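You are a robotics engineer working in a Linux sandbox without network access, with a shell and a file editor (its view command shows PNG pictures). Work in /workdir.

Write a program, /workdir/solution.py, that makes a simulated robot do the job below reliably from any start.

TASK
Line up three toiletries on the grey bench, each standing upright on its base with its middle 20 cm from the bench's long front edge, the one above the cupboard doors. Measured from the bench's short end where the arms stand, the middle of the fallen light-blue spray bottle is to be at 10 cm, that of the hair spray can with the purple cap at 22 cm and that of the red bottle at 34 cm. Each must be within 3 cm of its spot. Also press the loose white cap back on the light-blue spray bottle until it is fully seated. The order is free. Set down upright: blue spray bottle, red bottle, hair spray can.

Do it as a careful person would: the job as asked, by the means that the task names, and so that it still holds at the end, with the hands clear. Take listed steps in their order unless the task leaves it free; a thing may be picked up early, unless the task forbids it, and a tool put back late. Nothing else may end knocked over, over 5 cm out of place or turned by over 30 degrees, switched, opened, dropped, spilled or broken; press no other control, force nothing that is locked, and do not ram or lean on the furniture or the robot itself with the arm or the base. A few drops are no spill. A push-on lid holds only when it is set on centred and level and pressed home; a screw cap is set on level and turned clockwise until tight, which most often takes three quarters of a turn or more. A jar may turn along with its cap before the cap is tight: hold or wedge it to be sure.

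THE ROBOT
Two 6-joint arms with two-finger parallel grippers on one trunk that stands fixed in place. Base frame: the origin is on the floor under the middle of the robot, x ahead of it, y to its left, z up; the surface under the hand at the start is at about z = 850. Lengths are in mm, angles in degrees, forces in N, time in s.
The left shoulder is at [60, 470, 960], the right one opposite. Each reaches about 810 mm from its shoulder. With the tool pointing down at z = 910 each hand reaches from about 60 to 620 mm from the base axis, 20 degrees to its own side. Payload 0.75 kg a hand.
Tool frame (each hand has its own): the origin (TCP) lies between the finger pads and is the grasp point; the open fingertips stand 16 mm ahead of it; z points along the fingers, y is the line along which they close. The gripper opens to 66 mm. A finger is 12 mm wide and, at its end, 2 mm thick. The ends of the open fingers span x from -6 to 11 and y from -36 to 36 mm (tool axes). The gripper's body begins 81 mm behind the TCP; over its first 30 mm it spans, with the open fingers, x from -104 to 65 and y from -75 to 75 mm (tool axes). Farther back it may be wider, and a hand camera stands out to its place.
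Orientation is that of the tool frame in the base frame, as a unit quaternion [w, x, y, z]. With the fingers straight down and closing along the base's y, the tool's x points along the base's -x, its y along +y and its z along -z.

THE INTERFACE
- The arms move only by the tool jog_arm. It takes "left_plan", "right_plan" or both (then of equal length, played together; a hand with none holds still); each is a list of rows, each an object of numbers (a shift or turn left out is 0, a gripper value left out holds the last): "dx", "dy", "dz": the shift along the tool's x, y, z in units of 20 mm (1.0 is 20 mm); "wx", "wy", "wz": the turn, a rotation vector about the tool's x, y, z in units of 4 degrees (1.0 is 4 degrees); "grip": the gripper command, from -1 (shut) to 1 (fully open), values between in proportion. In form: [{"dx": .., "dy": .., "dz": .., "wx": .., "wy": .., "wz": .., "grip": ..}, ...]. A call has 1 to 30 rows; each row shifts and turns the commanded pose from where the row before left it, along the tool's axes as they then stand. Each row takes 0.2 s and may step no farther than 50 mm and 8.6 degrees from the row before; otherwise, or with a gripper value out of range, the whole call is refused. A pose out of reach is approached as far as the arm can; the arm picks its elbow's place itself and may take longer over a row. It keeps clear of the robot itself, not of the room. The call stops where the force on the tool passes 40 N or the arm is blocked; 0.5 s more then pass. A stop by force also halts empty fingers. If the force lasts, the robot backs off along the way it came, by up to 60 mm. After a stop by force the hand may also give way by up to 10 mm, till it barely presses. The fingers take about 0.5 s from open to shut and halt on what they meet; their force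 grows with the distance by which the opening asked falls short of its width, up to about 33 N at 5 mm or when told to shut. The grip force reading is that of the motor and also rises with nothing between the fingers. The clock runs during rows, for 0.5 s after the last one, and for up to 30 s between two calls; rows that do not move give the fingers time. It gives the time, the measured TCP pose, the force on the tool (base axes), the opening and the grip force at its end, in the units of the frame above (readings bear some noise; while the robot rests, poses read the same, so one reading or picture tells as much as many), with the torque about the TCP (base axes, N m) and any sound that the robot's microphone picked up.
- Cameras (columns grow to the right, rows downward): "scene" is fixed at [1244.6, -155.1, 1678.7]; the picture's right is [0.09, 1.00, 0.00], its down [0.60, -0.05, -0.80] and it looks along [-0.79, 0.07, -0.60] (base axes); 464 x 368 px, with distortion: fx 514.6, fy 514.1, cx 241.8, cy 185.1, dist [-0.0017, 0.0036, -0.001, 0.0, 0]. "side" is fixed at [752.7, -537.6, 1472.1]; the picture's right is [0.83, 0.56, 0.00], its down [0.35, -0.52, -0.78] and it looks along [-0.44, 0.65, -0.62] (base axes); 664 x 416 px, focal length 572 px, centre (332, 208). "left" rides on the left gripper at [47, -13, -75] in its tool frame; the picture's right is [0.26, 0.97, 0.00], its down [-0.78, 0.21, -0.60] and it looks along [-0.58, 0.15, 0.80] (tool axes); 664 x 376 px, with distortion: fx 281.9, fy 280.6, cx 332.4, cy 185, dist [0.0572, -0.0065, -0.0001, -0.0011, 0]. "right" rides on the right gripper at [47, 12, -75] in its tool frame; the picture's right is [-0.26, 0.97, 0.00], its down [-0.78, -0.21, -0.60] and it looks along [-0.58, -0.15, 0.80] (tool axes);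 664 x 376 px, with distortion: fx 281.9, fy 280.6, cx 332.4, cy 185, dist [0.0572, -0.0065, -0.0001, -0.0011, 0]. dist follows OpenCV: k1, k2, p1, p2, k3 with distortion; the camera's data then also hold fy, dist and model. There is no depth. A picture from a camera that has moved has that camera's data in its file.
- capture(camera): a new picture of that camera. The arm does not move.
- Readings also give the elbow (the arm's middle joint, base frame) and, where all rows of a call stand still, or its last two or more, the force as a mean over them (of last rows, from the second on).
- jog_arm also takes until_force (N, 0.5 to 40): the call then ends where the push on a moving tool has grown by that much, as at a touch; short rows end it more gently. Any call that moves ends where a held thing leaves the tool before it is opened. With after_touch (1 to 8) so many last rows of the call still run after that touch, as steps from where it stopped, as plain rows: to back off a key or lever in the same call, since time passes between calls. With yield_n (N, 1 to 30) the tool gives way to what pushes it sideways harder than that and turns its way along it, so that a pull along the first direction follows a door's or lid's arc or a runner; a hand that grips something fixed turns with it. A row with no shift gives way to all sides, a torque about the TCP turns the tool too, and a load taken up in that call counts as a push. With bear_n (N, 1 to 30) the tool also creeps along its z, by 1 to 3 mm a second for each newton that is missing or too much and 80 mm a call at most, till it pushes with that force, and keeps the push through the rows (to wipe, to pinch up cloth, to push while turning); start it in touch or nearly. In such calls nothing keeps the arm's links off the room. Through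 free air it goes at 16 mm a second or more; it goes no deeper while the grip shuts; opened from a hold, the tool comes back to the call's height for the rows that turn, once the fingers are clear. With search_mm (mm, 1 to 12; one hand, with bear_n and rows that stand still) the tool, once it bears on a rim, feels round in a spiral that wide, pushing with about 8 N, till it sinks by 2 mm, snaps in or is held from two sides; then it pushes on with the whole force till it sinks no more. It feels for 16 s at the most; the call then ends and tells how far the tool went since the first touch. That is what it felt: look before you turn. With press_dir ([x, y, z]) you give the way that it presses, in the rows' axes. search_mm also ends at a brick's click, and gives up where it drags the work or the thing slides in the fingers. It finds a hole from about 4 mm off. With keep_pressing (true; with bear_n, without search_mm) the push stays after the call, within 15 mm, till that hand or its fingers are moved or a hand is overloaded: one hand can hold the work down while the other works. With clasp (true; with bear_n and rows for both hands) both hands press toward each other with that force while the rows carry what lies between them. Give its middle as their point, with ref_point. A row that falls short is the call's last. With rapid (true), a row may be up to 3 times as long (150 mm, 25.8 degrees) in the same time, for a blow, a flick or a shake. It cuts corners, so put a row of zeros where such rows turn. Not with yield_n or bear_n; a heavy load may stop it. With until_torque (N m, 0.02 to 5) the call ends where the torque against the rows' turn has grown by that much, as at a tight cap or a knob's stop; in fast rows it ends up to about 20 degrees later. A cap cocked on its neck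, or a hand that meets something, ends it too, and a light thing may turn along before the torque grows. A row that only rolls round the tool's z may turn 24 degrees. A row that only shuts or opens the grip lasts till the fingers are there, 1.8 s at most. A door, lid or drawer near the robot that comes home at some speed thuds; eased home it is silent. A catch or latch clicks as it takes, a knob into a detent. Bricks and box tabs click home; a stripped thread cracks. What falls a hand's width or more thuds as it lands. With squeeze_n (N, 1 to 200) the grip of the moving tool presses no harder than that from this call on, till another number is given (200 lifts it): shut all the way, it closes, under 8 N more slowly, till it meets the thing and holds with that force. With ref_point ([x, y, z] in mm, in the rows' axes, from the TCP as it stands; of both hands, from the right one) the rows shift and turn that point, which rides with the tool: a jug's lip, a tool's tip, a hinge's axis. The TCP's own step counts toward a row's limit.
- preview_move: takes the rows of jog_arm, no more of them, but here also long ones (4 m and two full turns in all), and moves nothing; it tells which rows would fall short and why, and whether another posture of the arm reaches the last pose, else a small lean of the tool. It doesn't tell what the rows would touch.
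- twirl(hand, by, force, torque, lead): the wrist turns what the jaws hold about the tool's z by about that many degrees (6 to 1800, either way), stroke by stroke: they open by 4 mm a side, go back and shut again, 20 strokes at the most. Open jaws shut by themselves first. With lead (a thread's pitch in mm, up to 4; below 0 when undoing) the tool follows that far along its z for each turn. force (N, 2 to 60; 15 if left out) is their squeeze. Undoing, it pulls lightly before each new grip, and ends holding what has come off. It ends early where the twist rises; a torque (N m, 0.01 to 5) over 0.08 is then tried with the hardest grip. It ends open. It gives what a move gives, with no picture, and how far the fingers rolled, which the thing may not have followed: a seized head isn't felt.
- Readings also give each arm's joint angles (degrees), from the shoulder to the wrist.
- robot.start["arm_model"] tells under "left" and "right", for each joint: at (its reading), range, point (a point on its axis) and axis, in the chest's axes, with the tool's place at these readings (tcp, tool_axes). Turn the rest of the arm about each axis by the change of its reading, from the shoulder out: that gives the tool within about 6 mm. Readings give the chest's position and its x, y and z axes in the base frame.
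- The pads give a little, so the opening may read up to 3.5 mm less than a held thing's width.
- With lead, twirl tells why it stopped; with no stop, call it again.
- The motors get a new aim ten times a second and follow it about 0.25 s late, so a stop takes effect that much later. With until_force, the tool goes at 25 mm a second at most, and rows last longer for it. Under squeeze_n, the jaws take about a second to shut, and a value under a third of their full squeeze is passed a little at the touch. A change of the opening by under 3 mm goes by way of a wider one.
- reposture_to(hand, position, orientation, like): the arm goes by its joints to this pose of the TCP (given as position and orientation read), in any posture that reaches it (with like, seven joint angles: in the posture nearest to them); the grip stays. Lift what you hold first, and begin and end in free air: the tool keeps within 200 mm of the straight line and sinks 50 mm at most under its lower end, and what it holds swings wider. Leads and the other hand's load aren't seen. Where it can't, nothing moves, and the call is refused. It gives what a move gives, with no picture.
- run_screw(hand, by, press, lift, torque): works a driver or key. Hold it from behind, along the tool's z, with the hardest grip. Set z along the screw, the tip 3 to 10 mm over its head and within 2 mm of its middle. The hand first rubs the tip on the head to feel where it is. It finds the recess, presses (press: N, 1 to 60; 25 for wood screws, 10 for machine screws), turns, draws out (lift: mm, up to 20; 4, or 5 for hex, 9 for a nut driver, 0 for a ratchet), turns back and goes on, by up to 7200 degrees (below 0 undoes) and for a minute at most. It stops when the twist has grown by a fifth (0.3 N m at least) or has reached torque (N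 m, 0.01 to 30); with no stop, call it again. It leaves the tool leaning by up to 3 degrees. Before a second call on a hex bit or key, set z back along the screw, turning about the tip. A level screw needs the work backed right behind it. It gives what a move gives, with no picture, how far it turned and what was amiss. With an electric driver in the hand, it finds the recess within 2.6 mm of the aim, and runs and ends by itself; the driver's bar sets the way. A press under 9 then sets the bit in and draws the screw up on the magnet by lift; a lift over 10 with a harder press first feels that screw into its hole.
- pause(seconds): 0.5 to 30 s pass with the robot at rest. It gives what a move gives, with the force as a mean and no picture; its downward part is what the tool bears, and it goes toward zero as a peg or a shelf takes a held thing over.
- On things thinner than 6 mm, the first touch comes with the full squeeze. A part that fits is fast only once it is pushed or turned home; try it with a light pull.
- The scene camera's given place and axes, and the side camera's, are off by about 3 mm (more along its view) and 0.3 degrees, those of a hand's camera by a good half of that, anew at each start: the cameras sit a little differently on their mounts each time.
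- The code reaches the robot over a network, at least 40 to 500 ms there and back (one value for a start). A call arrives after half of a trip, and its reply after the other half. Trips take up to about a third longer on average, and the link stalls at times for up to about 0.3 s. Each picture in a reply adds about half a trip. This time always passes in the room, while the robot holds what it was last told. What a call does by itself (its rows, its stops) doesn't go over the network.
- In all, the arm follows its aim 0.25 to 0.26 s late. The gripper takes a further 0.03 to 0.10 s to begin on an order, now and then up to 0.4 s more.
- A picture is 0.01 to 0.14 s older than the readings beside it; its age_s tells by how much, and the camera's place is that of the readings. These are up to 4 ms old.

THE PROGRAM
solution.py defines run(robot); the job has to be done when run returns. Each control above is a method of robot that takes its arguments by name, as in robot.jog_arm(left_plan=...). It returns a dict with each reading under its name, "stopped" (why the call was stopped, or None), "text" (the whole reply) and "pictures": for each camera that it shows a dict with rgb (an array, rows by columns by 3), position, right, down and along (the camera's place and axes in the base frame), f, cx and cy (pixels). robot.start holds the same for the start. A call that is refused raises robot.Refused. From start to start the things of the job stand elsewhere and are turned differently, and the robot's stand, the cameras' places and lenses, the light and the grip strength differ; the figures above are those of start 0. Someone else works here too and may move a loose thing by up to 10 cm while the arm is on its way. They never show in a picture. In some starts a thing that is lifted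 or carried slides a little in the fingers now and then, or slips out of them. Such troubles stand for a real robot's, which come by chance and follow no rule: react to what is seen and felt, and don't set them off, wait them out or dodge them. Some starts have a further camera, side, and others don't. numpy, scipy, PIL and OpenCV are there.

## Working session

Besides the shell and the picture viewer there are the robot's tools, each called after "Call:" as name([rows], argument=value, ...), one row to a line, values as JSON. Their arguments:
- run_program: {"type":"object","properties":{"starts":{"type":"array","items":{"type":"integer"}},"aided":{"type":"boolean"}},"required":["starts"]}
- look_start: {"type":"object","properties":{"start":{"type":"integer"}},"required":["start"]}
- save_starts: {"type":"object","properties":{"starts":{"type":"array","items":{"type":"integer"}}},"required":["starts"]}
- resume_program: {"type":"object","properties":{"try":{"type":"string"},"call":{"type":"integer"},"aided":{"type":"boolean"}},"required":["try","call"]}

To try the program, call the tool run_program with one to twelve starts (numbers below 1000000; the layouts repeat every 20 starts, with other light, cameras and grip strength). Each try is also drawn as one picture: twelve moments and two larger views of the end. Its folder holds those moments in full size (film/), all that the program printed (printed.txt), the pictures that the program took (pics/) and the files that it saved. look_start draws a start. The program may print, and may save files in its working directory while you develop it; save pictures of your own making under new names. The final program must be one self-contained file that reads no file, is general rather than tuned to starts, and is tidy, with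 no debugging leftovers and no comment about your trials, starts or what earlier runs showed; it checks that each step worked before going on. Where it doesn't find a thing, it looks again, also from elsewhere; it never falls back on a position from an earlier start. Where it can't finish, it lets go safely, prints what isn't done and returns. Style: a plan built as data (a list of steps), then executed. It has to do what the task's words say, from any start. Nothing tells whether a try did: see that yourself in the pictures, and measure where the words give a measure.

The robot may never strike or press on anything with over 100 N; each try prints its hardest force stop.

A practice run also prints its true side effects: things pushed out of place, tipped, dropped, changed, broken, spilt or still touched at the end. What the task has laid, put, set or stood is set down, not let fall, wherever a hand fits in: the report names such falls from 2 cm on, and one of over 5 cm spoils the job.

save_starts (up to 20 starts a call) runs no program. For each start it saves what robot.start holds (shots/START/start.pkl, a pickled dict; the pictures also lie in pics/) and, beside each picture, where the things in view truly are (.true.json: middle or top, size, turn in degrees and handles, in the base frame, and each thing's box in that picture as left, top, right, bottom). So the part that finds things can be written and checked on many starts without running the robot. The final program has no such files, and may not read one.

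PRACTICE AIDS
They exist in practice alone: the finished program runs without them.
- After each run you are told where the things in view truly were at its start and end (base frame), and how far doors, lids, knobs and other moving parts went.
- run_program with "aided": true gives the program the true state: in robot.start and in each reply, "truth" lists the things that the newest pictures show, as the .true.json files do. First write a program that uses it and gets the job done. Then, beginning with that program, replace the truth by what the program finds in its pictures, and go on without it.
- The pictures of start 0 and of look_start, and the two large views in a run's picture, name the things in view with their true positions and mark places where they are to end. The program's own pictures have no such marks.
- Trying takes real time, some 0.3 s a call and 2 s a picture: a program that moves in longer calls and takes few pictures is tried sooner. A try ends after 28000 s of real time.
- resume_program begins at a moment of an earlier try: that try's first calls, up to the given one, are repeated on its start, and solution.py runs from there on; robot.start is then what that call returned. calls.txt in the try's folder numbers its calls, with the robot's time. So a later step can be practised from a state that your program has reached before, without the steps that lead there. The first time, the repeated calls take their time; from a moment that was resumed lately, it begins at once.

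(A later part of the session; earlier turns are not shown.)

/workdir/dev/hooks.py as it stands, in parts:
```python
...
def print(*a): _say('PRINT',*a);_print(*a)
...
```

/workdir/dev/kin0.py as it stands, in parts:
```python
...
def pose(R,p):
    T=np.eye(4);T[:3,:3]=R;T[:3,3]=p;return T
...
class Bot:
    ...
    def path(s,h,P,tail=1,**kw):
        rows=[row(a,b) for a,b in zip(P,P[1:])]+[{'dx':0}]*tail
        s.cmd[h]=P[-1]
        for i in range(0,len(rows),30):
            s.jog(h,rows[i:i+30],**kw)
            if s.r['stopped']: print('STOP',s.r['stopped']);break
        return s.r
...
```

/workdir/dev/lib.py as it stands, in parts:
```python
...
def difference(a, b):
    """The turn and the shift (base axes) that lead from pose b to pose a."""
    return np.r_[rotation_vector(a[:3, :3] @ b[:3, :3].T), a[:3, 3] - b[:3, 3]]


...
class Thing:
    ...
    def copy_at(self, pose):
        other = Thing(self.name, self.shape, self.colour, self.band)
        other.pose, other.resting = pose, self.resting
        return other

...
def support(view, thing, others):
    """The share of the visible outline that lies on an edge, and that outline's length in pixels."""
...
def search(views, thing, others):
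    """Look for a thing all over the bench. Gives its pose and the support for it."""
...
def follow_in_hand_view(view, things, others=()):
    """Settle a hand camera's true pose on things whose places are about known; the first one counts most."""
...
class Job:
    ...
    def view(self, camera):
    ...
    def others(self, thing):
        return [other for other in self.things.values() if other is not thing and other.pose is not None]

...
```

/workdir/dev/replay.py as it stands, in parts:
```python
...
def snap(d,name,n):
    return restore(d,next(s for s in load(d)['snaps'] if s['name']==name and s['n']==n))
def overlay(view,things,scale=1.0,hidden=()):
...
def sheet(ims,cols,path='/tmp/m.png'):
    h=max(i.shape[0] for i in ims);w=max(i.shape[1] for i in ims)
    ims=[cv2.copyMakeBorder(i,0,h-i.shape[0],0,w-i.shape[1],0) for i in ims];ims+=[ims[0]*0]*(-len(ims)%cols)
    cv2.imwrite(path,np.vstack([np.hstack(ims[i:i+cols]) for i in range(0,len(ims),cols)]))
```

Call:
run_program(starts=[7,8,9,10,11,12,14,15,16,17,18,19], aided=true)

```text
start 7: the program ran to its end; ended at 255 s after 182 calls; force stops 0; side effects: none; picture: runs/007_start7/film.png
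truly, at the start (base frame, mm): face mist bottle middle [421.0, -120.0, 872.0], turned 90.0 degrees; bench front top [1050.0, -48.0, 850.0], turned 90.0 degrees; hair oil bottle middle [606.0, 20.0, 932.0], turned 28.0 degrees; hair spray can middle [367.0, 47.0, 927.0], turned -58.0 degrees; lid middle [367.0, 47.0, 994.0], turned -58.0 degrees; spray cap middle [380.0, -200.0, 874.0], turned 90.0 degrees; bottle cap middle [362.0, -242.0, 865.0], turned 166.0 degrees; hair gel bottle middle [349.0, -294.0, 864.0], turned 166.0 degrees; spray bottle trigger middle [371.0, -454.0, 1075.0], turned to -0.0 degrees (shut 0.0, open 20.0); spray bottle middle [335.0, -460.0, 985.0], turned -170.0 degrees; face mist spray button middle [514.0, -120.0, 872.0], slid to -0.0 (shut 0.0, open 5.0); rinsing beaker middle [500.0, -490.0, 900.0], turned 90.0 degrees; hair oil flip lid middle [606.0, 20.0, 1020.0], turned to -0.0 degrees (shut 0.0, open 150.0); hand cream bottle middle [627.0, -332.0, 864.0], turned -122.0 degrees; lid middle [640.0, -480.0, 1051.0], turned -175.0 degrees; toothbrush mug middle [395.0, -605.0, 1170.0], turned -170.0 degrees
truly, at the end (base frame, mm): face mist bottle middle [374.0, -117.0, 931.0], turned 105.0 degrees; hair oil bottle middle [611.0, -120.0, 932.0], turned -15.0 degrees; hair spray can middle [492.0, -121.0, 927.0], turned -35.0 degrees; spray cap middle [374.0, -117.0, 1017.0], turned 125.0 degrees; spray bottle trigger middle [371.0, -454.0, 1075.0], turned to -0.0 degrees (shut 0.0, open 20.0); lid middle [492.0, -121.0, 994.0], turned -35.0 degrees; bottle cap middle [362.0, -242.0, 865.0], turned 166.0 degrees; hair gel bottle middle [349.0, -294.0, 864.0], turned 166.0 degrees; spray bottle middle [335.0, -460.0, 985.0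], turned -170.0 degrees; hair oil flip lid middle [611.0, -121.0, 1020.0], turned to -0.0 degrees (shut 0.0, open 150.0); toothbrush middle [417.0, -593.0, 1218.0], turned 34.0 degrees; toothbrush mug middle [395.0, -605.0, 1170.0], turned -170.0 degrees; toothbrush middle [374.0, -619.0, 1218.0], turned -146.0 degrees; rinsing beaker middle [500.0, -490.0, 900.0], turned 90.0 degrees; lid middle [640.0, -480.0, 1051.0], turned -175.0 degrees; hand cream bottle middle [627.0, -332.0, 864.0], turned -122.0 degrees
truly, parts that move: spray bottle trigger turns from 0 (shut) to 20 (open) degrees: -0 at the start, -0 to -0 on the way, -0 at the end; face mist spray button slides from 0 (shut) to 5 (open) mm: -0 at the start, -0 to -0 on the way, -0 at the end; hair oil flip lid turns from 0 (shut) to 150 (open) degrees: -0 at the start, -0 to -0 on the way, -0 at the end; right bench cupboard door turns from 0 (shut) to 108 (open) degrees: 0 at the start, 0 to 0 on the way, 0 at the end
Setback: the blue spray bottle has been moved
Done.

start 8: the program ran to its end; ended at 383 s after 202 calls; force stops 0; side effects: none; picture: runs/007_start8/film.png
truly, at the start (base frame, mm): face mist bottle middle [421.0, -70.0, 872.0], turned 90.0 degrees; bench front top [1050.0, 2.0, 850.0], turned 90.0 degrees; hair oil bottle middle [602.0, 50.0, 932.0], turned 53.0 degrees; hair spray can middle [376.0, 0.0, 927.0], turned 72.0 degrees; lid middle [376.0, 0.0, 994.0], turned 72.0 degrees; spray bottle trigger middle [371.0, -404.0, 1075.0], turned to -0.0 degrees (shut 0.0, open 20.0); spray cap middle [380.0, -150.0, 874.0], turned 90.0 degrees; bottle cap middle [362.0, -192.0, 865.0], turned 166.0 degrees; hair gel bottle middle [349.0, -244.0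, 864.0], turned 166.0 degrees; spray bottle middle [335.0, -410.0, 985.0], turned -170.0 degrees; face mist spray button middle [514.0, -70.0, 872.0], slid to -0.0 (shut 0.0, open 5.0); rinsing beaker middle [500.0, -440.0, 900.0], turned 90.0 degrees; hair oil flip lid middle [602.0, 50.0, 1020.0], turned to -0.0 degrees (shut 0.0, open 150.0); hand cream bottle middle [627.0, -282.0, 864.0], turned -122.0 degrees; lid middle [640.0, -430.0, 1051.0], turned -175.0 degrees; toothbrush mug middle [395.0, -555.0, 1170.0], turned -170.0 degrees
truly, at the end (base frame, mm): face mist bottle middle [373.0, -70.0, 931.0], turned 168.0 degrees; hair oil bottle middle [611.0, -62.0, 932.0], turned 4.0 degrees; hair spray can middle [494.0, -72.0, 927.0], turned 107.0 degrees; spray bottle trigger middle [371.0, -404.0, 1075.0], turned to -0.0 degrees (shut 0.0, open 20.0); spray cap middle [373.0, -70.0, 1017.0], turned 126.0 degrees; spray bottle middle [335.0, -410.0, 985.0], turned -170.0 degrees; lid middle [494.0, -72.0, 994.0], turned 107.0 degrees; hair gel bottle middle [349.0, -244.0, 864.0], turned 166.0 degrees; bottle cap middle [362.0, -192.0, 865.0], turned 166.0 degrees; toothbrush middle [417.0, -543.0, 1218.0], turned 34.0 degrees; toothbrush mug middle [395.0, -555.0, 1170.0], turned -170.0 degrees; toothbrush middle [374.0, -569.0, 1218.0], turned -146.0 degrees; hair oil flip lid middle [611.0, -62.0, 1020.0], turned to -0.0 degrees (shut 0.0, open 150.0); rinsing beaker middle [500.0, -440.0, 900.0], turned 90.0 degrees; lid middle [640.0, -430.0, 1051.0], turned -175.0 degrees; sponge middle [350.0, -550.0, 866.0]
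truly, parts that move: spray bottle trigger turns from 0 (shut) to 20 (open) degrees: -0 at the start, -0 to -0 on the way, -0 at the end; face mist spray button slides from 0 (shut) to 5 (open) mm: -0 at the start, -0 to -0 on the way, -0 at the end; hair oil flip lid turns from 0 (shut) to 150 (open) degrees: -0 at the start, -0 to -0 on the way, -0 at the end; right bench cupboard door turns from 0 (shut) to 108 (open) degrees: 0 at the start, 0 to 0 on the way, 0 at the end
Setback: the blue spray bottle isn't in the fingers
Done.

start 9: the program ran to its end; ended at 247 s after 179 calls; force stops 0; side effects: none; picture: runs/007_start9/film.png
truly, at the start (base frame, mm): face mist bottle middle [471.0, -70.0, 872.0], turned 90.0 degrees; bench front top [1100.0, 2.0, 850.0], turned 90.0 degrees; hair oil bottle middle [618.0, 70.0, 932.0], turned 126.0 degrees; hair spray can middle [421.0, 1.0, 927.0], turned 85.0 degrees; lid middle [421.0, 1.0, 994.0], turned 85.0 degrees; spray cap middle [430.0, -150.0, 874.0], turned 90.0 degrees; bottle cap middle [412.0, -192.0, 865.0], turned 166.0 degrees; hair gel bottle middle [399.0, -244.0, 864.0], turned 166.0 degrees; spray bottle trigger middle [421.0, -404.0, 1075.0], turned to -0.0 degrees (shut 0.0, open 20.0); spray bottle middle [385.0, -410.0, 985.0], turned -170.0 degrees; face mist spray button middle [564.0, -70.0, 872.0], slid to -0.0 (shut 0.0, open 5.0); rinsing beaker middle [550.0, -440.0, 900.0], turned 90.0 degrees; hair oil flip lid middle [618.0, 70.0, 1020.0], turned to -0.0 degrees (shut 0.0, open 150.0); hand cream bottle middle [677.0, -282.0, 864.0], turned -122.0 degrees; toothbrush mug middle [445.0, -555.0, 1170.0], turned -170.0 degrees; toothbrush middle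 [467.0, -543.0, 1218.0], turned 34.0 degrees
truly, at the end (base frame, mm): face mist bottle middle [422.0, -59.0, 931.0], turned 83.0 degrees; bench front top [1100.0, 2.0, 850.0], turned 90.0 degrees; hair oil bottle middle [663.0, -65.0, 932.0], turned 105.0 degrees; hair spray can middle [543.0, -71.0, 927.0], turned 109.0 degrees; spray bottle trigger middle [421.0, -404.0, 1075.0], turned to -0.0 degrees (shut 0.0, open 20.0); spray cap middle [422.0, -59.0, 1017.0], turned 99.0 degrees; spray bottle middle [385.0, -410.0, 985.0], turned -170.0 degrees; hair gel bottle middle [399.0, -244.0, 864.0], turned 166.0 degrees; bottle cap middle [412.0, -192.0, 865.0], turned 166.0 degrees; lid middle [543.0, -71.0, 994.0], turned 109.0 degrees; toothbrush middle [467.0, -543.0, 1218.0], turned 34.0 degrees; toothbrush mug middle [445.0, -555.0, 1170.0], turned -170.0 degrees; toothbrush middle [424.0, -569.0, 1218.0], turned -146.0 degrees; rinsing beaker middle [550.0, -440.0, 900.0], turned 90.0 degrees; hair oil flip lid middle [664.0, -65.0, 1020.0], turned to -0.0 degrees (shut 0.0, open 150.0); sponge middle [400.0, -550.0, 866.0]
truly, parts that move: spray bottle trigger turns from 0 (shut) to 20 (open) degrees: -0 at the start, -0 to -0 on the way, -0 at the end; face mist spray button slides from 0 (shut) to 5 (open) mm: -0 at the start, -0 to -0 on the way, -0 at the end; hair oil flip lid turns from 0 (shut) to 150 (open) degrees: -0 at the start, -0 to -0 on the way, -0 at the end
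Done.

start 10: the program ran to its end; ended at 226 s after 162 calls; force stops 0; side effects: none; picture: runs/007_start10/film.png
truly, at the start (base frame, mm): face mist bottle middle [421.0, -120.0, 872.0], turned 90.0 degrees; bench front top [1050.0, -48.0, 850.0], turned 90.0 degrees; hair oil bottle middle [528.0, 26.0, 932.0], turned -142.0 degrees; hair spray can middle [395.0, 49.0, 927.0], turned 57.0 degrees; lid middle [395.0, 49.0, 994.0], turned 57.0 degrees; spray cap middle [380.0, -200.0, 874.0], turned 90.0 degrees; bottle cap middle [362.0, -242.0, 865.0], turned 166.0 degrees; hair gel bottle middle [349.0, -294.0, 864.0], turned 166.0 degrees; spray bottle trigger middle [371.0, -454.0, 1075.0], turned to -0.0 degrees (shut 0.0, open 20.0); hair oil flip lid middle [528.0, 26.0, 1020.0], turned to -0.0 degrees (shut 0.0, open 150.0); spray bottle middle [335.0, -460.0, 985.0], turned -170.0 degrees; face mist spray button middle [514.0, -120.0, 872.0], slid to -0.0 (shut 0.0, open 5.0); rinsing beaker middle [500.0, -490.0, 900.0], turned 90.0 degrees; hand cream bottle middle [627.0, -332.0, 864.0], turned -122.0 degrees; lid middle [640.0, -480.0, 1051.0], turned -175.0 degrees; toothbrush mug middle [395.0, -605.0, 1170.0], turned -170.0 degrees
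truly, at the end (base frame, mm): face mist bottle middle [373.0, -116.0, 931.0], turned 127.0 degrees; hair oil bottle middle [612.0, -118.0, 932.0], turned -165.0 degrees; hair spray can middle [490.0, -112.0, 927.0], turned 71.0 degrees; spray cap middle [373.0, -116.0, 1017.0], turned 162.0 degrees; spray bottle trigger middle [371.0, -454.0, 1075.0], turned to -0.0 degrees (shut 0.0, open 20.0); lid middle [490.0, -112.0, 994.0], turned 71.0 degrees; bottle cap middle [362.0, -242.0, 865.0], turned 166.0 degrees; hair gel bottle middle [349.0, -294.0, 864.0], turned 166.0 degrees; spray bottle middle [335.0, -460.0, 985.0], turned -170.0 degrees; hair oil flip lid middle [612.0, -118.0, 1020.0], turned to -0.0 degrees (shut 0.0, open 150.0); toothbrush middle [417.0, -593.0, 1218.0], turned 34.0 degrees; toothbrush mug middle [395.0, -605.0, 1170.0], turned -170.0 degrees; toothbrush middle [374.0, -619.0, 1218.0], turned -146.0 degrees; rinsing beaker middle [500.0, -490.0, 900.0], turned 90.0 degrees; lid middle [640.0, -480.0, 1051.0], turned -175.0 degrees
truly, parts that move: spray bottle trigger turns from 0 (shut) to 20 (open) degrees: -0 at the start, -0 to -0 on the way, -0 at the end; hair oil flip lid turns from 0 (shut) to 150 (open) degrees: -0 at the start, -0 to 0.6 on the way, -0 at the end; face mist spray button slides from 0 (shut) to 5 (open) mm: -0 at the start, -0 to -0 on the way, -0 at the end
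Done.

start 11: the program ran to its end; ended at 278 s after 172 calls; force stops 0; side effects: none; picture: runs/007_start11/film.png
truly, at the start (base frame, mm): face mist bottle middle [421.0, -120.0, 872.0], turned 90.0 degrees; bench front top [1050.0, -48.0, 850.0], turned 90.0 degrees; hair oil bottle middle [488.0, 40.0, 932.0], turned -144.0 degrees; hair spray can middle [380.0, 53.0, 927.0], turned -33.0 degrees; lid middle [380.0, 53.0, 994.0], turned -33.0 degrees; spray bottle trigger middle [371.0, -454.0, 1075.0], turned to -0.0 degrees (shut 0.0, open 20.0); hair oil flip lid middle [488.0, 40.0, 1020.0], turned to -0.0 degrees (shut 0.0, open 150.0); spray bottle middle [335.0, -460.0, 985.0], turned -170.0 degrees; hair gel bottle middle [349.0, -294.0, 864.0], turned 166.0 degrees; bottle cap middle [362.0, -242.0, 865.0], turned 166.0 degrees; spray cap middle [380.0, -200.0, 874.0], turned 90.0 degrees; rinsing beaker middle [500.0, -490.0, 900.0], turned 90.0 degrees; toothbrush mug middle [395.0, -605.0, 1170.0], turned -170.0 degrees; lid middle [640.0, -480.0, 1051.0], turned -175.0 degrees; face mist spray button middle [514.0, -120.0, 872.0], slid to -0.0 (shut 0.0, open 5.0); hand cream bottle middle [627.0, -332.0, 864.0], turned -122.0 degrees
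truly, at the end (base frame, mm): face mist bottle middle [373.0, -119.0, 931.0], turned 94.0 degrees; hair oil bottle middle [613.0, -120.0, 932.0], turned -165.0 degrees; hair spray can middle [495.0, -120.0, 927.0], turned -10.0 degrees; spray cap middle [373.0, -119.0, 1017.0], turned 136.0 degrees; spray bottle trigger middle [371.0, -454.0, 1075.0], turned to -0.0 degrees (shut 0.0, open 20.0); lid middle [495.0, -120.0, 994.0], turned -10.0 degrees; bottle cap middle [362.0, -242.0, 865.0], turned 166.0 degrees; hair gel bottle middle [349.0, -294.0, 864.0], turned 166.0 degrees; spray bottle middle [335.0, -460.0, 985.0], turned -170.0 degrees; hair oil flip lid middle [613.0, -119.0, 1020.0], turned to -0.0 degrees (shut 0.0, open 150.0); toothbrush mug middle [395.0, -605.0, 1170.0], turned -170.0 degrees; rinsing beaker middle [500.0, -490.0, 900.0], turned 90.0 degrees; lid middle [640.0, -480.0, 1051.0], turned -175.0 degrees
truly, parts that move: spray bottle trigger turns from 0 (shut) to 20 (open) degrees: -0 at the start, -0 to -0 on the way, -0 at the end; hair oil flip lid turns from 0 (shut) to 150 (open) degrees: -0 at the start, -0 to -0 on the way, -0 at the end; face mist spray button slides from 0 (shut) to 5 (open) mm: -0 at the start, -0 to -0 on the way, -0 at the end; right bench cupboard door turns from 0 (shut) to 108 (open) degrees: 0 at the start, 0 to 0 on the way, 0 at the end
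Done.

start 12: the program ran to its end; ended at 294 s after 166 calls; force stops 0; side effects: none; picture: runs/007_start12/film.png
truly, at the start (base frame, mm): face mist bottle middle [421.0, -120.0, 872.0], turned 90.0 degrees; bench front top [1050.0, -48.0, 850.0], turned 90.0 degrees; hair oil bottle middle [558.0, -21.0, 932.0], turned -7.0 degrees; hair spray can middle [348.0, 16.0, 927.0], turned 17.0 degrees; lid middle [348.0, 16.0, 994.0], turned 17.0 degrees; spray bottle trigger middle [371.0, -454.0, 1075.0], turned to -0.0 degrees (shut 0.0, open 20.0); spray cap middle [380.0, -200.0, 874.0], turned 90.0 degrees; hair oil flip lid middle [558.0, -21.0, 1020.0], turned to -0.0 degrees (shut 0.0, open 150.0); bottle cap middle [362.0, -242.0, 865.0], turned 166.0 degrees; hair gel bottle middle [349.0, -294.0, 864.0], turned 166.0 degrees; spray bottle middle [335.0, -460.0, 985.0], turned -170.0 degrees; face mist spray button middle [514.0, -120.0, 872.0], slid to -0.0 (shut 0.0, open 5.0); toothbrush middle [417.0, -593.0, 1218.0], turned 34.0 degrees; toothbrush mug middle [395.0, -605.0, 1170.0], turned -170.0 degrees; toothbrush middle [374.0, -619.0, 1218.0], turned -146.0 degrees; rinsing beaker middle [500.0, -490.0, 900.0], turned 90.0 degrees
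truly, at the end (base frame, mm): face mist bottle middle [371.0, -120.0, 931.0], turned 127.0 degrees; hair oil bottle middle [616.0, -118.0, 932.0], turned -6.0 degrees; hair spray can middle [494.0, -121.0, 927.0], turned 45.0 degrees; spray cap middle [371.0, -120.0, 1017.0], turned 32.0 degrees; spray bottle trigger middle [371.0, -454.0, 1075.0], turned to -0.0 degrees (shut 0.0, open 20.0); lid middle [494.0, -121.0, 994.0], turned 45.0 degrees; bottle cap middle [362.0, -242.0, 865.0], turned 166.0 degrees; hair gel bottle middle [349.0, -294.0, 864.0], turned 166.0 degrees; spray bottle middle [335.0, -460.0, 985.0], turned -170.0 degrees; hair oil flip lid middle [615.0, -118.0, 1020.0], turned to -0.0 degrees (shut 0.0, open 150.0); toothbrush middle [417.0, -593.0, 1218.0], turned 34.0 degrees; toothbrush mug middle [395.0, -605.0, 1170.0], turned -170.0 degrees; toothbrush middle [374.0, -619.0, 1218.0], turned -146.0 degrees; rinsing beaker middle [500.0, -490.0, 900.0], turned 90.0 degrees; lid middle [640.0, -480.0, 1051.0], turned -175.0 degrees
truly, parts that move: spray bottle trigger turns from 0 (shut) to 20 (open) degrees: -0 at the start, -0 to -0 on the way, -0 at the end; hair oil flip lid turns from 0 (shut) to 150 (open) degrees: -0 at the start, -0 to -0 on the way, -0 at the end; face mist spray button slides from 0 (shut) to 5 (open) mm: -0 at the start, -0 to -0 on the way, -0 at the end
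Done.

start 14: the program ran to its end; ended at 249 s after 173 calls; force stops 0; side effects: none; picture: runs/007_start14/film.png
truly, at the start (base frame, mm): face mist bottle middle [421.0, -70.0, 872.0], turned 90.0 degrees; bench front top [1050.0, 2.0, 850.0], turned 90.0 degrees; hair oil bottle middle [455.0, 88.0, 932.0], turned 52.0 degrees; hair spray can middle [341.0, 7.0, 927.0], turned -75.0 degrees; lid middle [341.0, 7.0, 994.0], turned -75.0 degrees; hair oil flip lid middle [455.0, 88.0, 1020.0], turned to -0.0 degrees (shut 0.0, open 150.0); spray cap middle [380.0, -150.0, 874.0], turned 90.0 degrees; bottle cap middle [362.0, -192.0, 865.0], turned 166.0 degrees; spray bottle trigger middle [371.0, -404.0, 1075.0], turned to -0.0 degrees (shut 0.0, open 20.0); hair gel bottle middle [349.0, -244.0, 864.0], turned 166.0 degrees; spray bottle middle [335.0, -410.0, 985.0], turned -170.0 degrees; face mist spray button middle [514.0, -70.0, 872.0], slid to -0.0 (shut 0.0, open 5.0); rinsing beaker middle [500.0, -440.0, 900.0], turned 90.0 degrees; toothbrush mug middle [395.0, -555.0, 1170.0], turned -170.0 degrees; toothbrush middle [417.0, -543.0, 1218.0], turned 34.0 degrees; hand cream bottle middle [627.0, -282.0, 864.0], turned -122.0 degrees
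truly, at the end (base frame, mm): face mist bottle middle [371.0, -72.0, 931.0], turned 125.0 degrees; hair oil bottle middle [612.0, -72.0, 932.0], turned 126.0 degrees; hair spray can middle [493.0, -77.0, 927.0], turned -77.0 degrees; spray bottle trigger middle [371.0, -404.0, 1075.0], turned to -0.0 degrees (shut 0.0, open 20.0); spray cap middle [371.0, -72.0, 1017.0], turned -131.0 degrees; spray bottle middle [335.0, -410.0, 985.0], turned -170.0 degrees; lid middle [493.0, -77.0, 994.0], turned -77.0 degrees; hair gel bottle middle [349.0, -244.0, 864.0], turned 166.0 degrees; bottle cap middle [362.0, -192.0, 865.0], turned 166.0 degrees; toothbrush middle [417.0, -543.0, 1218.0], turned 34.0 degrees; toothbrush mug middle [395.0, -555.0, 1170.0], turned -170.0 degrees; toothbrush middle [374.0, -569.0, 1218.0], turned -146.0 degrees; hair oil flip lid middle [612.0, -72.0, 1020.0], turned to -0.0 degrees (shut 0.0, open 150.0); rinsing beaker middle [500.0, -440.0, 900.0], turned 90.0 degrees; lid middle [640.0, -430.0, 1051.0], turned -175.0 degrees; sponge middle [350.0, -550.0, 866.0]
truly, parts that move: hair oil flip lid turns from 0 (shut) to 150 (open) degrees: -0 at the start, -0 to -0 on the way, -0 at the end; spray bottle trigger turns from 0 (shut) to 20 (open) degrees: -0 at the start, -0 to -0 on the way, -0 at the end; face mist spray button slides from 0 (shut) to 5 (open) mm: -0 at the start, -0 to -0 on the way, -0 at the end; right bench cupboard door turns from 0 (shut) to 108 (open) degrees: 0 at the start, 0 to 0 on the way, 0 at the end
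Done.

start 15: the program ran to its end; ended at 298 s after 169 calls; force stops 0; side effects: none; picture: runs/007_start15/film.png
truly, at the start (base frame, mm): face mist bottle middle [471.0, -120.0, 872.0], turned 90.0 degrees; bench front top [1100.0, -48.0, 850.0], turned 90.0 degrees; hair oil bottle middle [587.0, 38.0, 932.0], turned -155.0 degrees; hair spray can middle [389.0, 44.0, 927.0], turned -68.0 degrees; lid middle [389.0, 44.0, 994.0], turned -68.0 degrees; spray cap middle [430.0, -200.0, 874.0], turned 90.0 degrees; bottle cap middle [412.0, -242.0, 865.0], turned 166.0 degrees; hair gel bottle middle [399.0, -294.0, 864.0], turned 166.0 degrees; spray bottle trigger middle [421.0, -453.0, 1075.0], turned to -0.0 degrees (shut 0.0, open 20.0); spray bottle middle [385.0, -460.0, 985.0], turned -170.0 degrees; face mist spray button middle [564.0, -120.0, 872.0], slid to -0.0 (shut 0.0, open 5.0); hair oil flip lid middle [587.0, 39.0, 1020.0], turned to -0.0 degrees (shut 0.0, open 150.0); rinsing beaker middle [550.0, -490.0, 900.0], turned 90.0 degrees; hand cream bottle middle [677.0, -332.0, 864.0], turned -122.0 degrees; lid middle [690.0, -480.0, 1051.0], turned -175.0 degrees; sponge middle [400.0, -600.0, 866.0]
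truly, at the end (base frame, mm): face mist bottle middle [420.0, -119.0, 931.0], turned 119.0 degrees; hair oil bottle middle [664.0, -117.0, 932.0], turned -173.0 degrees; hair spray can middle [545.0, -122.0, 927.0], turned -23.0 degrees; spray cap middle [420.0, -119.0, 1017.0], turned 129.0 degrees; spray bottle trigger middle [421.0, -453.0, 1075.0], turned to -0.0 degrees (shut 0.0, open 20.0); lid middle [545.0, -122.0, 994.0], turned -23.0 degrees; bottle cap middle [412.0, -242.0, 865.0], turned 166.0 degrees; hair gel bottle middle [399.0, -294.0, 864.0], turned 166.0 degrees; spray bottle middle [385.0, -460.0, 985.0], turned -170.0 degrees; hair oil flip lid middle [664.0, -117.0, 1020.0], turned to -0.0 degrees (shut 0.0, open 150.0); rinsing beaker middle [550.0, -490.0, 900.0], turned 90.0 degrees
truly, parts that move: spray bottle trigger turns from 0 (shut) to 20 (open) degrees: -0 at the start, -0 to -0 on the way, -0 at the end; face mist spray button slides from 0 (shut) to 5 (open) mm: -0 at the start, -0 to -0 on the way, -0 at the end; hair oil flip lid turns from 0 (shut) to 150 (open) degrees: -0 at the start, -0 to -0 on the way, -0 at the end
Done.

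start 16: the program ran to its end; ended at 261 s after 173 calls; force stops 0; side effects: none; picture: runs/007_start16/film.png
truly, at the start (base frame, mm): face mist bottle middle [421.0, -70.0, 872.0], turned 90.0 degrees; bench front top [1050.0, 2.0, 850.0], turned 90.0 degrees; hair oil bottle middle [457.0, 51.0, 932.0], turned 146.0 degrees; hair spray can middle [354.0, -7.0, 927.0], turned 89.0 degrees; lid middle [354.0, -7.0, 994.0], turned 89.0 degrees; hair oil flip lid middle [457.0, 51.0, 1020.0], turned to -0.0 degrees (shut 0.0, open 150.0); spray cap middle [380.0, -150.0, 874.0], turned 90.0 degrees; bottle cap middle [362.0, -192.0, 865.0], turned 166.0 degrees; hair gel bottle middle [349.0, -244.0, 864.0], turned 166.0 degrees; spray bottle trigger middle [371.0, -404.0, 1075.0], turned to -0.0 degrees (shut 0.0, open 20.0); face mist spray button middle [514.0, -70.0, 872.0], slid to -0.0 (shut 0.0, open 5.0); spray bottle middle [335.0, -410.0, 985.0], turned -170.0 degrees; rinsing beaker middle [500.0, -440.0, 900.0], turned 90.0 degrees; hand cream bottle middle [627.0, -282.0, 864.0], turned -122.0 degrees; lid middle [640.0, -430.0, 1051.0], turned -175.0 degrees; toothbrush mug middle [395.0, -555.0, 1170.0], turned -170.0 degrees
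truly, at the end (base frame, mm): face mist bottle middle [371.0, -71.0, 931.0], turned 81.0 degrees; hair oil bottle middle [615.0, -78.0, 932.0], turned 127.0 degrees; hair spray can middle [493.0, -71.0, 927.0], turned 138.0 degrees; spray bottle trigger middle [371.0, -404.0, 1075.0], turned to -0.0 degrees (shut 0.0, open 20.0); spray cap middle [371.0, -71.0, 1017.0], turned 123.0 degrees; spray bottle middle [335.0, -410.0, 985.0], turned -170.0 degrees; lid middle [493.0, -71.0, 994.0], turned 138.0 degrees; hair gel bottle middle [349.0, -244.0, 864.0], turned 166.0 degrees; bottle cap middle [362.0, -192.0, 865.0], turned 166.0 degrees; toothbrush middle [417.0, -543.0, 1218.0], turned 34.0 degrees; toothbrush mug middle [395.0, -555.0, 1170.0], turned -170.0 degrees; toothbrush middle [374.0, -569.0, 1218.0], turned -146.0 degrees; hair oil flip lid middle [616.0, -78.0, 1020.0], turned to -0.0 degrees (shut 0.0, open 150.0); rinsing beaker middle [500.0, -440.0, 900.0], turned 90.0 degrees; lid middle [640.0, -430.0, 1051.0], turned -175.0 degrees; hand cream bottle middle [627.0, -282.0, 864.0], turned -122.0 degrees
truly, parts that move: hair oil flip lid turns from 0 (shut) to 150 (open) degrees: -0 at the start, -0 to -0 on the way, -0 at the end; spray bottle trigger turns from 0 (shut) to 20 (open) degrees: -0 at the start, -0 to -0 on the way, -0 at the end; face mist spray button slides from 0 (shut) to 5 (open) mm: -0 at the start, -0 to -0 on the way, -0 at the end
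Done.

start 17: the program ran to its end; ended at 282 s after 196 calls; force stops 0; side effects: none; picture: runs/007_start17/film.png
truly, at the start (base frame, mm): face mist bottle middle [421.0, -120.0, 872.0], turned 90.0 degrees; bench front top [1050.0, -48.0, 850.0], turned 90.0 degrees; hair oil bottle middle [489.0, -30.0, 932.0], turned 55.0 degrees; hair spray can middle [334.0, -43.0, 927.0], turned -8.0 degrees; lid middle [334.0, -43.0, 994.0], turned -8.0 degrees; spray bottle trigger middle [371.0, -454.0, 1075.0], turned to -0.0 degrees (shut 0.0, open 20.0); hair gel bottle middle [349.0, -294.0, 864.0], turned 166.0 degrees; spray cap middle [380.0, -200.0, 874.0], turned 90.0 degrees; bottle cap middle [362.0, -242.0, 865.0], turned 166.0 degrees; spray bottle middle [335.0, -460.0, 985.0], turned -170.0 degrees; hair oil flip lid middle [489.0, -30.0, 1020.0], turned to -0.0 degrees (shut 0.0, open 150.0); rinsing beaker middle [500.0, -490.0, 900.0], turned 90.0 degrees; face mist spray button middle [514.0, -120.0, 872.0], slid to -0.0 (shut 0.0, open 5.0); hand cream bottle middle [627.0, -332.0, 864.0], turned -122.0 degrees; lid middle [640.0, -480.0, 1051.0], turned -175.0 degrees; mouthwash bottle middle [640.0, -480.0, 956.0], turned -175.0 degrees
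truly, at the end (base frame, mm): face mist bottle middle [371.0, -123.0, 931.0], turned 116.0 degrees; hair oil bottle middle [614.0, -120.0, 932.0], turned 15.0 degrees; hair spray can middle [497.0, -120.0, 927.0], turned 5.0 degrees; spray cap middle [371.0, -123.0, 1017.0], turned 147.0 degrees; spray bottle trigger middle [371.0, -454.0, 1075.0], turned to -0.0 degrees (shut 0.0, open 20.0); lid middle [497.0, -120.0, 994.0], turned 5.0 degrees; bottle cap middle [362.0, -242.0, 865.0], turned 166.0 degrees; hair gel bottle middle [349.0, -294.0, 864.0], turned 166.0 degrees; spray bottle middle [335.0, -460.0, 985.0], turned -170.0 degrees; hair oil flip lid middle [615.0, -120.0, 1020.0], turned to -0.0 degrees (shut 0.0, open 150.0); toothbrush middle [417.0, -593.0, 1218.0], turned 34.0 degrees; toothbrush mug middle [395.0, -605.0, 1170.0], turned -170.0 degrees; toothbrush middle [374.0, -619.0, 1218.0], turned -146.0 degrees; rinsing beaker middle [500.0, -490.0, 900.0], turned 90.0 degrees; lid middle [640.0, -480.0, 1051.0], turned -175.0 degrees; hand cream bottle middle [627.0, -332.0, 864.0], turned -122.0 degrees
truly, parts that move: spray bottle trigger turns from 0 (shut) to 20 (open) degrees: -0 at the start, -0 to -0 on the way, -0 at the end; hair oil flip lid turns from 0 (shut) to 150 (open) degrees: -0 at the start, -0 to -0 on the way, -0 at the end; face mist spray button slides from 0 (shut) to 5 (open) mm: -0 at the start, -0 to -0 on the way, -0 at the end
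Setback: the blue spray bottle isn't in the fingers
Done.

start 18: the program ran to its end; ended at 248 s after 173 calls; force stops 0; side effects: none; picture: runs/007_start18/film.png
truly, at the start (base frame, mm): face mist bottle middle [421.0, -70.0, 872.0], turned 90.0 degrees; bench front top [1050.0, 2.0, 850.0], turned 90.0 degrees; hair oil bottle middle [552.0, -2.0, 932.0], turned 21.0 degrees; hair spray can middle [377.0, 18.0, 927.0], turned -68.0 degrees; lid middle [377.0, 18.0, 994.0], turned -68.0 degrees; spray cap middle [380.0, -150.0, 874.0], turned 90.0 degrees; bottle cap middle [362.0, -192.0, 865.0], turned 166.0 degrees; hair gel bottle middle [349.0, -244.0, 864.0], turned 166.0 degrees; spray bottle trigger middle [371.0, -404.0, 1075.0], turned to -0.0 degrees (shut 0.0, open 20.0); hair oil flip lid middle [552.0, -2.0, 1020.0], turned to -0.0 degrees (shut 0.0, open 150.0); spray bottle middle [335.0, -410.0, 985.0], turned -170.0 degrees; face mist spray button middle [514.0, -70.0, 872.0], slid to -0.0 (shut 0.0, open 5.0); rinsing beaker middle [500.0, -440.0, 900.0], turned 90.0 degrees; toothbrush mug middle [395.0, -555.0, 1170.0], turned -170.0 degrees; toothbrush middle [417.0, -543.0, 1218.0], turned 34.0 degrees; hand cream bottle middle [627.0, -282.0, 864.0], turned -122.0 degrees
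truly, at the end (base frame, mm): face mist bottle middle [377.0, -70.0, 931.0], turned 118.0 degrees; hair oil bottle middle [614.0, -71.0, 932.0], turned -9.0 degrees; hair spray can middle [494.0, -73.0, 927.0], turned -35.0 degrees; spray bottle trigger middle [371.0, -404.0, 1075.0], turned to -0.0 degrees (shut 0.0, open 20.0); spray cap middle [377.0, -70.0, 1017.0], turned -129.0 degrees; spray bottle middle [335.0, -410.0, 985.0], turned -170.0 degrees; hair gel bottle middle [349.0, -244.0, 864.0], turned 166.0 degrees; lid middle [494.0, -73.0, 994.0], turned -35.0 degrees; bottle cap middle [362.0, -192.0, 865.0], turned 166.0 degrees; toothbrush middle [417.0, -543.0, 1218.0], turned 34.0 degrees; toothbrush mug middle [395.0, -555.0, 1170.0], turned -170.0 degrees; toothbrush middle [374.0, -569.0, 1218.0], turned -146.0 degrees; hair oil flip lid middle [614.0, -72.0, 1020.0], turned to -0.0 degrees (shut 0.0, open 150.0); rinsing beaker middle [500.0, -440.0, 900.0], turned 90.0 degrees; lid middle [640.0, -430.0, 1051.0], turned -175.0 degrees; sponge middle [350.0, -550.0, 866.0]
truly, parts that move: spray bottle trigger turns from 0 (shut) to 20 (open) degrees: -0 at the start, -0 to -0 on the way, -0 at the end; hair oil flip lid turns from 0 (shut) to 150 (open) degrees: -0 at the start, -0 to -0 on the way, -0 at the end; face mist spray button slides from 0 (shut) to 5 (open) mm: -0 at the start, -0 to -0 on the way, -0 at the end; right bench cupboard door turns from 0 (shut) to 108 (open) degrees: 0 at the start, 0 to 0 on the way, 0 at the end
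Done.

start 19: the program ran to its end; ended at 262 s after 183 calls; force stops 0; side effects: none; picture: runs/007_start19/film.png
truly, at the start (base frame, mm): face mist bottle middle [421.0, -120.0, 872.0], turned 90.0 degrees; bench front top [1050.0, -48.0, 850.0], turned 90.0 degrees; hair oil bottle middle [527.0, -36.0, 932.0], turned -77.0 degrees; hair spray can middle [339.0, -8.0, 927.0], turned 155.0 degrees; lid middle [339.0, -8.0, 994.0], turned 155.0 degrees; hair oil flip lid middle [527.0, -36.0, 1020.0], turned to -0.0 degrees (shut 0.0, open 150.0); spray bottle trigger middle [371.0, -454.0, 1075.0], turned to -0.0 degrees (shut 0.0, open 20.0); spray cap middle [380.0, -200.0, 874.0], turned 90.0 degrees; bottle cap middle [362.0, -242.0, 865.0], turned 166.0 degrees; hair gel bottle middle [349.0, -294.0, 864.0], turned 166.0 degrees; spray bottle middle [335.0, -460.0, 985.0], turned -170.0 degrees; face mist spray button middle [514.0, -120.0, 872.0], slid to -0.0 (shut 0.0, open 5.0); toothbrush middle [417.0, -593.0, 1218.0], turned 34.0 degrees; toothbrush mug middle [395.0, -605.0, 1170.0], turned -170.0 degrees; toothbrush middle [374.0, -619.0, 1218.0], turned -146.0 degrees; rinsing beaker middle [500.0, -490.0, 900.0], turned 90.0 degrees
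truly, at the end (base frame, mm): face mist bottle middle [365.0, -117.0, 931.0], turned 128.0 degrees; bench front top [1050.0, -48.0, 850.0], turned 90.0 degrees; hair oil bottle middle [611.0, -120.0, 932.0], turned -91.0 degrees; hair spray can middle [496.0, -121.0, 927.0], turned 179.0 degrees; spray cap middle [365.0, -117.0, 1017.0], turned 171.0 degrees; spray bottle trigger middle [371.0, -454.0, 1075.0], turned to -0.0 degrees (shut 0.0, open 20.0); lid middle [496.0, -121.0, 994.0], turned 179.0 degrees; bottle cap middle [362.0, -242.0, 865.0], turned 166.0 degrees; hair gel bottle middle [349.0, -294.0, 864.0], turned 166.0 degrees; spray bottle middle [335.0, -460.0, 985.0], turned -170.0 degrees; hair oil flip lid middle [610.0, -120.0, 1020.0], turned to -0.0 degrees (shut 0.0, open 150.0); toothbrush middle [417.0, -593.0, 1218.0], turned 34.0 degrees; toothbrush mug middle [395.0, -605.0, 1170.0], turned -170.0 degrees; toothbrush middle [374.0, -619.0, 1218.0], turned -146.0 degrees; rinsing beaker middle [500.0, -490.0, 900.0], turned 90.0 degrees; lid middle [640.0, -480.0, 1051.0], turned -175.0 degrees
truly, parts that move: hair oil flip lid turns from 0 (shut) to 150 (open) degrees: -0 at the start, -0 to -0 on the way, -0 at the end; spray bottle trigger turns from 0 (shut) to 20 (open) degrees: -0 at the start, -0 to -0 on the way, -0 at the end; face mist spray button slides from 0 (shut) to 5 (open) mm: -0 at the start, -0 to -0 on the way, -0 at the end
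Setback: the hair spray can isn't where it was
Done.
```

```bash
cd /workdir; cat > dev/stats.py <<'E'
import sys,re,glob
for d in sorted(sum((glob.glob(f'/workdir/runs/{p}*') for p in sys.argv[1:]),[]),key=lambda d:(d.split('/')[-1][:3],int(d.split('start')[1]))):
    L=open(d+'/log.txt').read().split('\n');out=d.split('/')[-1][4:]+':';step=None;tl=[]
    for l in L:
        m=re.match(r"> (\w+) \('(\w+)'",l)
        if m:
            if step=='set_down': out+=' t'+','.join(tl)
            step=m[1];tl=[]
            if step=='pick': out+=' | '+m[2]
        m=re.search(r'transfer (\w)\w+ cost (\S+) pitch (\S+) h (\S+)',l)
        if m: out+=' %s%s/%s'%(m[1],m[3].replace('-0','0'),m[4])
        if 'sight_held' in l and step=='set_down':
            m=re.search(r'\| \w+ (\[.*?\]).* t(\d+)',l)
            if m: tl.append(m[2]+('!%.0f'%e if (e:=max(abs(float(x)) for x in m[1][1:-1].split()))>6 else ''))
        if 'bear_n' in l and step=='press_on': out+=' '+re.search(r"bear_n': (\d+)",l)[1]+('S' if 'snap' in l else '')
        if 'PRINT' in l and 'Done' not in l: out+=' <'+l[15:60]+'>'
        if re.search('leant|blocked|thud|stopped in',l) and 'held thing' not in l: out+=' {'+l[-70:]+'}'
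    print(out)
E
python3 dev/stats.py 006 007 | sed "s/the blue spray bottle/blue/g"; grep -n "Setback" -B5 runs/007_start19/log.txt | cut -c1-200
```

```text
start2: | red r50/125 t0 | cap r72/33 t1 | spray r0/94 t3 | cap r72/33 <blue isn't where it was> 3 | cap r72/33 <blue isn't where it was> 3 | cap r72/33 <blue isn't where it was> 3 | cap r72/33 4 11S 3 | can l5/100 t1
start3: | red r35/125 t1 | spray r0/108 <blue has been moved> | cap r72/33 t1 | spray r25/97 t0 | cap r72/33 4 11S 3 | can l5/100 t3!34
start4: | red l10/105 t1 | cap r72/33 t2 | spray r0/94 t2 | can l20/86 t1 | cap r72/33 <blue isn't where it was> 3 | cap r72/33 <blue isn't where it was> 3 | cap r64/33 4 11S 3
start5: | red r22/125 t0 | cap r72/33 t2 | spray r0/94 t2 | cap r64/33 4 11S 3 | can l5/100 t1
start6: | red r30/153 t6,0 | cap r72/33 t1 | spray r0/94 <blue isn't where it was> | can l35/100 t0 | spray r0/94 <blue isn't in the fingers> t | can r35/100 t2 | spray l0/94 t1 | cap r72/33 <blue isn't where it was> 3 | cap r64/33 4 11S 3
start13: | red r30/153 t4,0 | cap r72/33 t1 | spray r0/94 <blue isn't in the fingers> t | can r35/100 t1 | spray l0/94 t2 | cap r64/33 4 11S 3
start7: | red r22/125 t3,0 | spray r0/108 <blue has been moved> | cap r72/33 t2 | spray r0/82 t2 | cap r72/33 4 11S 3 | can l5/100 t1
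start8: | can l35/100 t1!32 | red r10/125 t1 | spray r0/94 <blue isn't in the fingers> t | spray r0/108 t1 | can l20/100 t3 | cap r56/33 4 11S 3
start9: | can l35/100 t1 | red r0/153 t1 | spray r0/108 t2 | can l5/100 t2 | cap r56/33 4 11S 3
start10: | red r35/125 t1 | cap r72/33 t3 | spray r0/94 t1 | cap r72/33 4 11S 3 | can l5/100 t0
start11: | spray r0/108 t2 | cap r56/33 4 11S 3 | can l35/100 t0 | red r50/125 t2 | can l5/100 t1
start12: | red r35/125 t1 | cap r80/33 t1 | spray r0/94 t1 | cap r72/33 4 11S 3 | can l5/100 t1
start14: | red l10/105 t1 | cap r72/33 t1 | spray r0/94 t3 | cap r72/33 4 11S 3 | can l20/86 t0
start15: | red r10/125 t1 | cap r72/33 t0 | spray r0/94 t1 | cap r72/33 4 11S 3 | can r50/100 t3
start16: | red l10/105 t1 | can l35/100 t2 | spray r0/94 t1 | can l20/86 t4,1 | cap r56/33 4 11S 3
start17: | red r50/125 t1 | cap r72/33 t4,1 | spray r0/94 <blue isn't in the fingers> t | spray r0/94 t1 | cap r72/33 4 11 20S 3 | can l5/100 t1
start18: | red r35/125 t1 | cap r72/33 t2 | spray r0/108 t2 | cap r72/33 4 11S 3 | can l20/86 t1
start19: | red r30/153 t1 | cap r72/33 t2 | spray r0/94 t2 | cap r72/33 4 11S 3 | can l5/100 <the hair spray can isn't where it was> | can l5/100 t1
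121-  check_undisturbed 140 
122-  sight 142 | can [-1. -1.5 -0. ] err [0.7 0.6 -1.8 -5.4 -0. -3.4] 
123-    slide 144 +1 miss [-0. 0.4 0. -0.5 -0.3 -2. ]
124-  sight 144 RET False | can [-1. -1.5 -0. ] err [0.7 0.6 -1.7 -5.5 -0.1 -3.2] 
125-  transfer left cost 0.9 pitch 5 h 100
126:PRINT Setback: the hair spray can isn't where it was
```

```bash
cd /workdir && export OMP_NUM_THREADS=1 && grep -n "sight_held" runs/006_start3/log.txt | tail -2 | cut -c1-220; grep -n "sight_held" runs/007_start8/log.txt | head -2 | cut -c1-220; sed -n '/> press_on/,/> check_cap/p' runs/007_start17/log.txt | grep "call\|on_bottle" | cut -c1-200; cat > /tmp/t.py <<'E'
sys_=__import__('sys');sys_.path.insert(0,'/workdir/dev')
from replay import *
ims=[]
for d,n in (('007_start19',142),('007_start19',144)):
    job,(arm,thing,*_)=snap(d,'sight',n);v=job.view(arm.hand)
    trial=thing.copy_at(thing.pose.copy());others=[o.copy_at(o.pose.copy()) for o in job.others(thing) if o.resting]
    follow_in_hand_view(v,[trial]+others,[])
    print(d,n,support(v,trial,others),difference(v.tool,arm.tool))
    ims.append(overlay(v,[trial]+others))
sheet(ims,2)
E
python3 /tmp/t.py
```

```text
140:  sight_held 163 | can [1.6 -2.4 -0.2] ax[2. -0. 57.]/[3. 0. 57.] t2 err [2.8 -0.7 -4.9 -26. -9.3 -6.2] inhand [99.5 -1.1 8.5] ax [-57. 1.7 -5.3]
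144:  sight_held 167 | can [2.2 -6.4 34.3] ax[-0. 0. 57.]/[0. -3. 57.] t3 err [1.9 -1.7 -3.7 -24.5 -17.1 -3.5] inhand [99.5 -1.1 8.5] ax [-57. 1.7 -5.3]
17:  sight_held 21 | can [-7.3 -0.4 30.2] ax[-0. 1. 57.]/[0. 0. 57.] t0 err [-1.2 -0.8 -1.9 -9.9 -10.8 6.2] inhand [86.8 0. 59.5] ax [-47. 0. -32.8]
21:  sight_held 25 | can [-5. -1.2 31.9] ax[-0. 1. 57.]/[0. -1. 57.] t1 err [-1.1 -0.6 -2. -9. -11. 5.2] inhand [86.8 0. 59.5] ax [-47. 0. -32.8]
> press_on ('cap', None, None) call 138
  sight_cap_on_bottle 141 RET [1.4 -4.3 53.9] | spray [-0.3 0.6 -0.1] | cap [-0.5 1. -0.2] ax[1. 1. 57.]/None t1 err [1.6 3.4 -3.2 1.7 -9. -3.5] inhand [10. 1.2 28.6] ax [-17.9 0.3 -54.4]
  sight_cap_on_bottle 144 RET [0.5 -0.6 45.1] | spray [-0.5 0.5 -0.1] | cap [-0.9 1.2 0. ] ax[0. 1. 57.]/None t1 err [1.6 3.4 -3.3 1.8 -9.1 -3.8] inhand [9.8 0.5 28.9] ax [-17.5 0.8 -54.6]
  sight_cap_on_bottle 149 RET [0.6 0. 24.7] | spray [-1.2 1. -0. ] | cap [-0.5 0.7 -0.3] ax[0. -1. 57.]/None t1 err [1.5 3.4 -3.6 1.9 -9.6 -4.1] inhand [10.4 1. 28.8] ax [-18.1 -0.2 -54.4]
  call 154 jog {'bear_n': 4.0} pos [369.2 -111. 1038.2] F [-0.7 1.3 4.9] open 31.5 32.9 
  sight_cap_on_bottle 154 RET [2.1 1.5 10.8] | spray [-1.6 1.7 0. ] | cap [0.3 0.4 -1.2] ax[-0. 1. 57.]/None t1 err [1.7 3.3 -3.8 1.9 -10. -4.6] inhand [9.7 0.9 28.7] ax [-17.4 0.9 -54.6]
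  call 156 jog {'bear_n': 11.0} pos [371.4 -111.1 1024.9] F [2.6 8.2 17.6] open 31.5 32.8 
  sight_cap_on_bottle 156 RET [0.5 -1. -2.9] | spray [-0.4 1.5 -1. ] TILT2 | cap [-0.4 -0.5 -0.9] ax[-1. 0. 57.]/None t2 err [1.8 3.3 -4.1 1. -10.7 -4.5] inhand [10. 0.6 29.1] ax [-17.4 1. -54.6]
  call 158 jog {'bear_n': 20.0} pos [373. -112.2 1024.7] F [4.7 11.6 29.8] open 31.5 32.4 heard: snap
  call 159 jog {'bear_n': 3.0} pos [371.3 -113. 1024.3] F [-8.6 -13.9 4.6] open 31.5 32.9 
  call 162 rep {} pos [370.8 -111.3 1012.2] F [0. 0.7 4.5] open 65.8 0.0 
> check_cap ('cap', None, None) call 163
007_start19 142 (0.5876513328129758, 553.5024747812903) [-0.   0.8 -0.6 -1.1  0.9 -1.7]
007_start19 144 (0.3876224202885473, 679.4191944666933) [ 0.  -0.1 -0.  -0.3 -0.1 -0.2]
```

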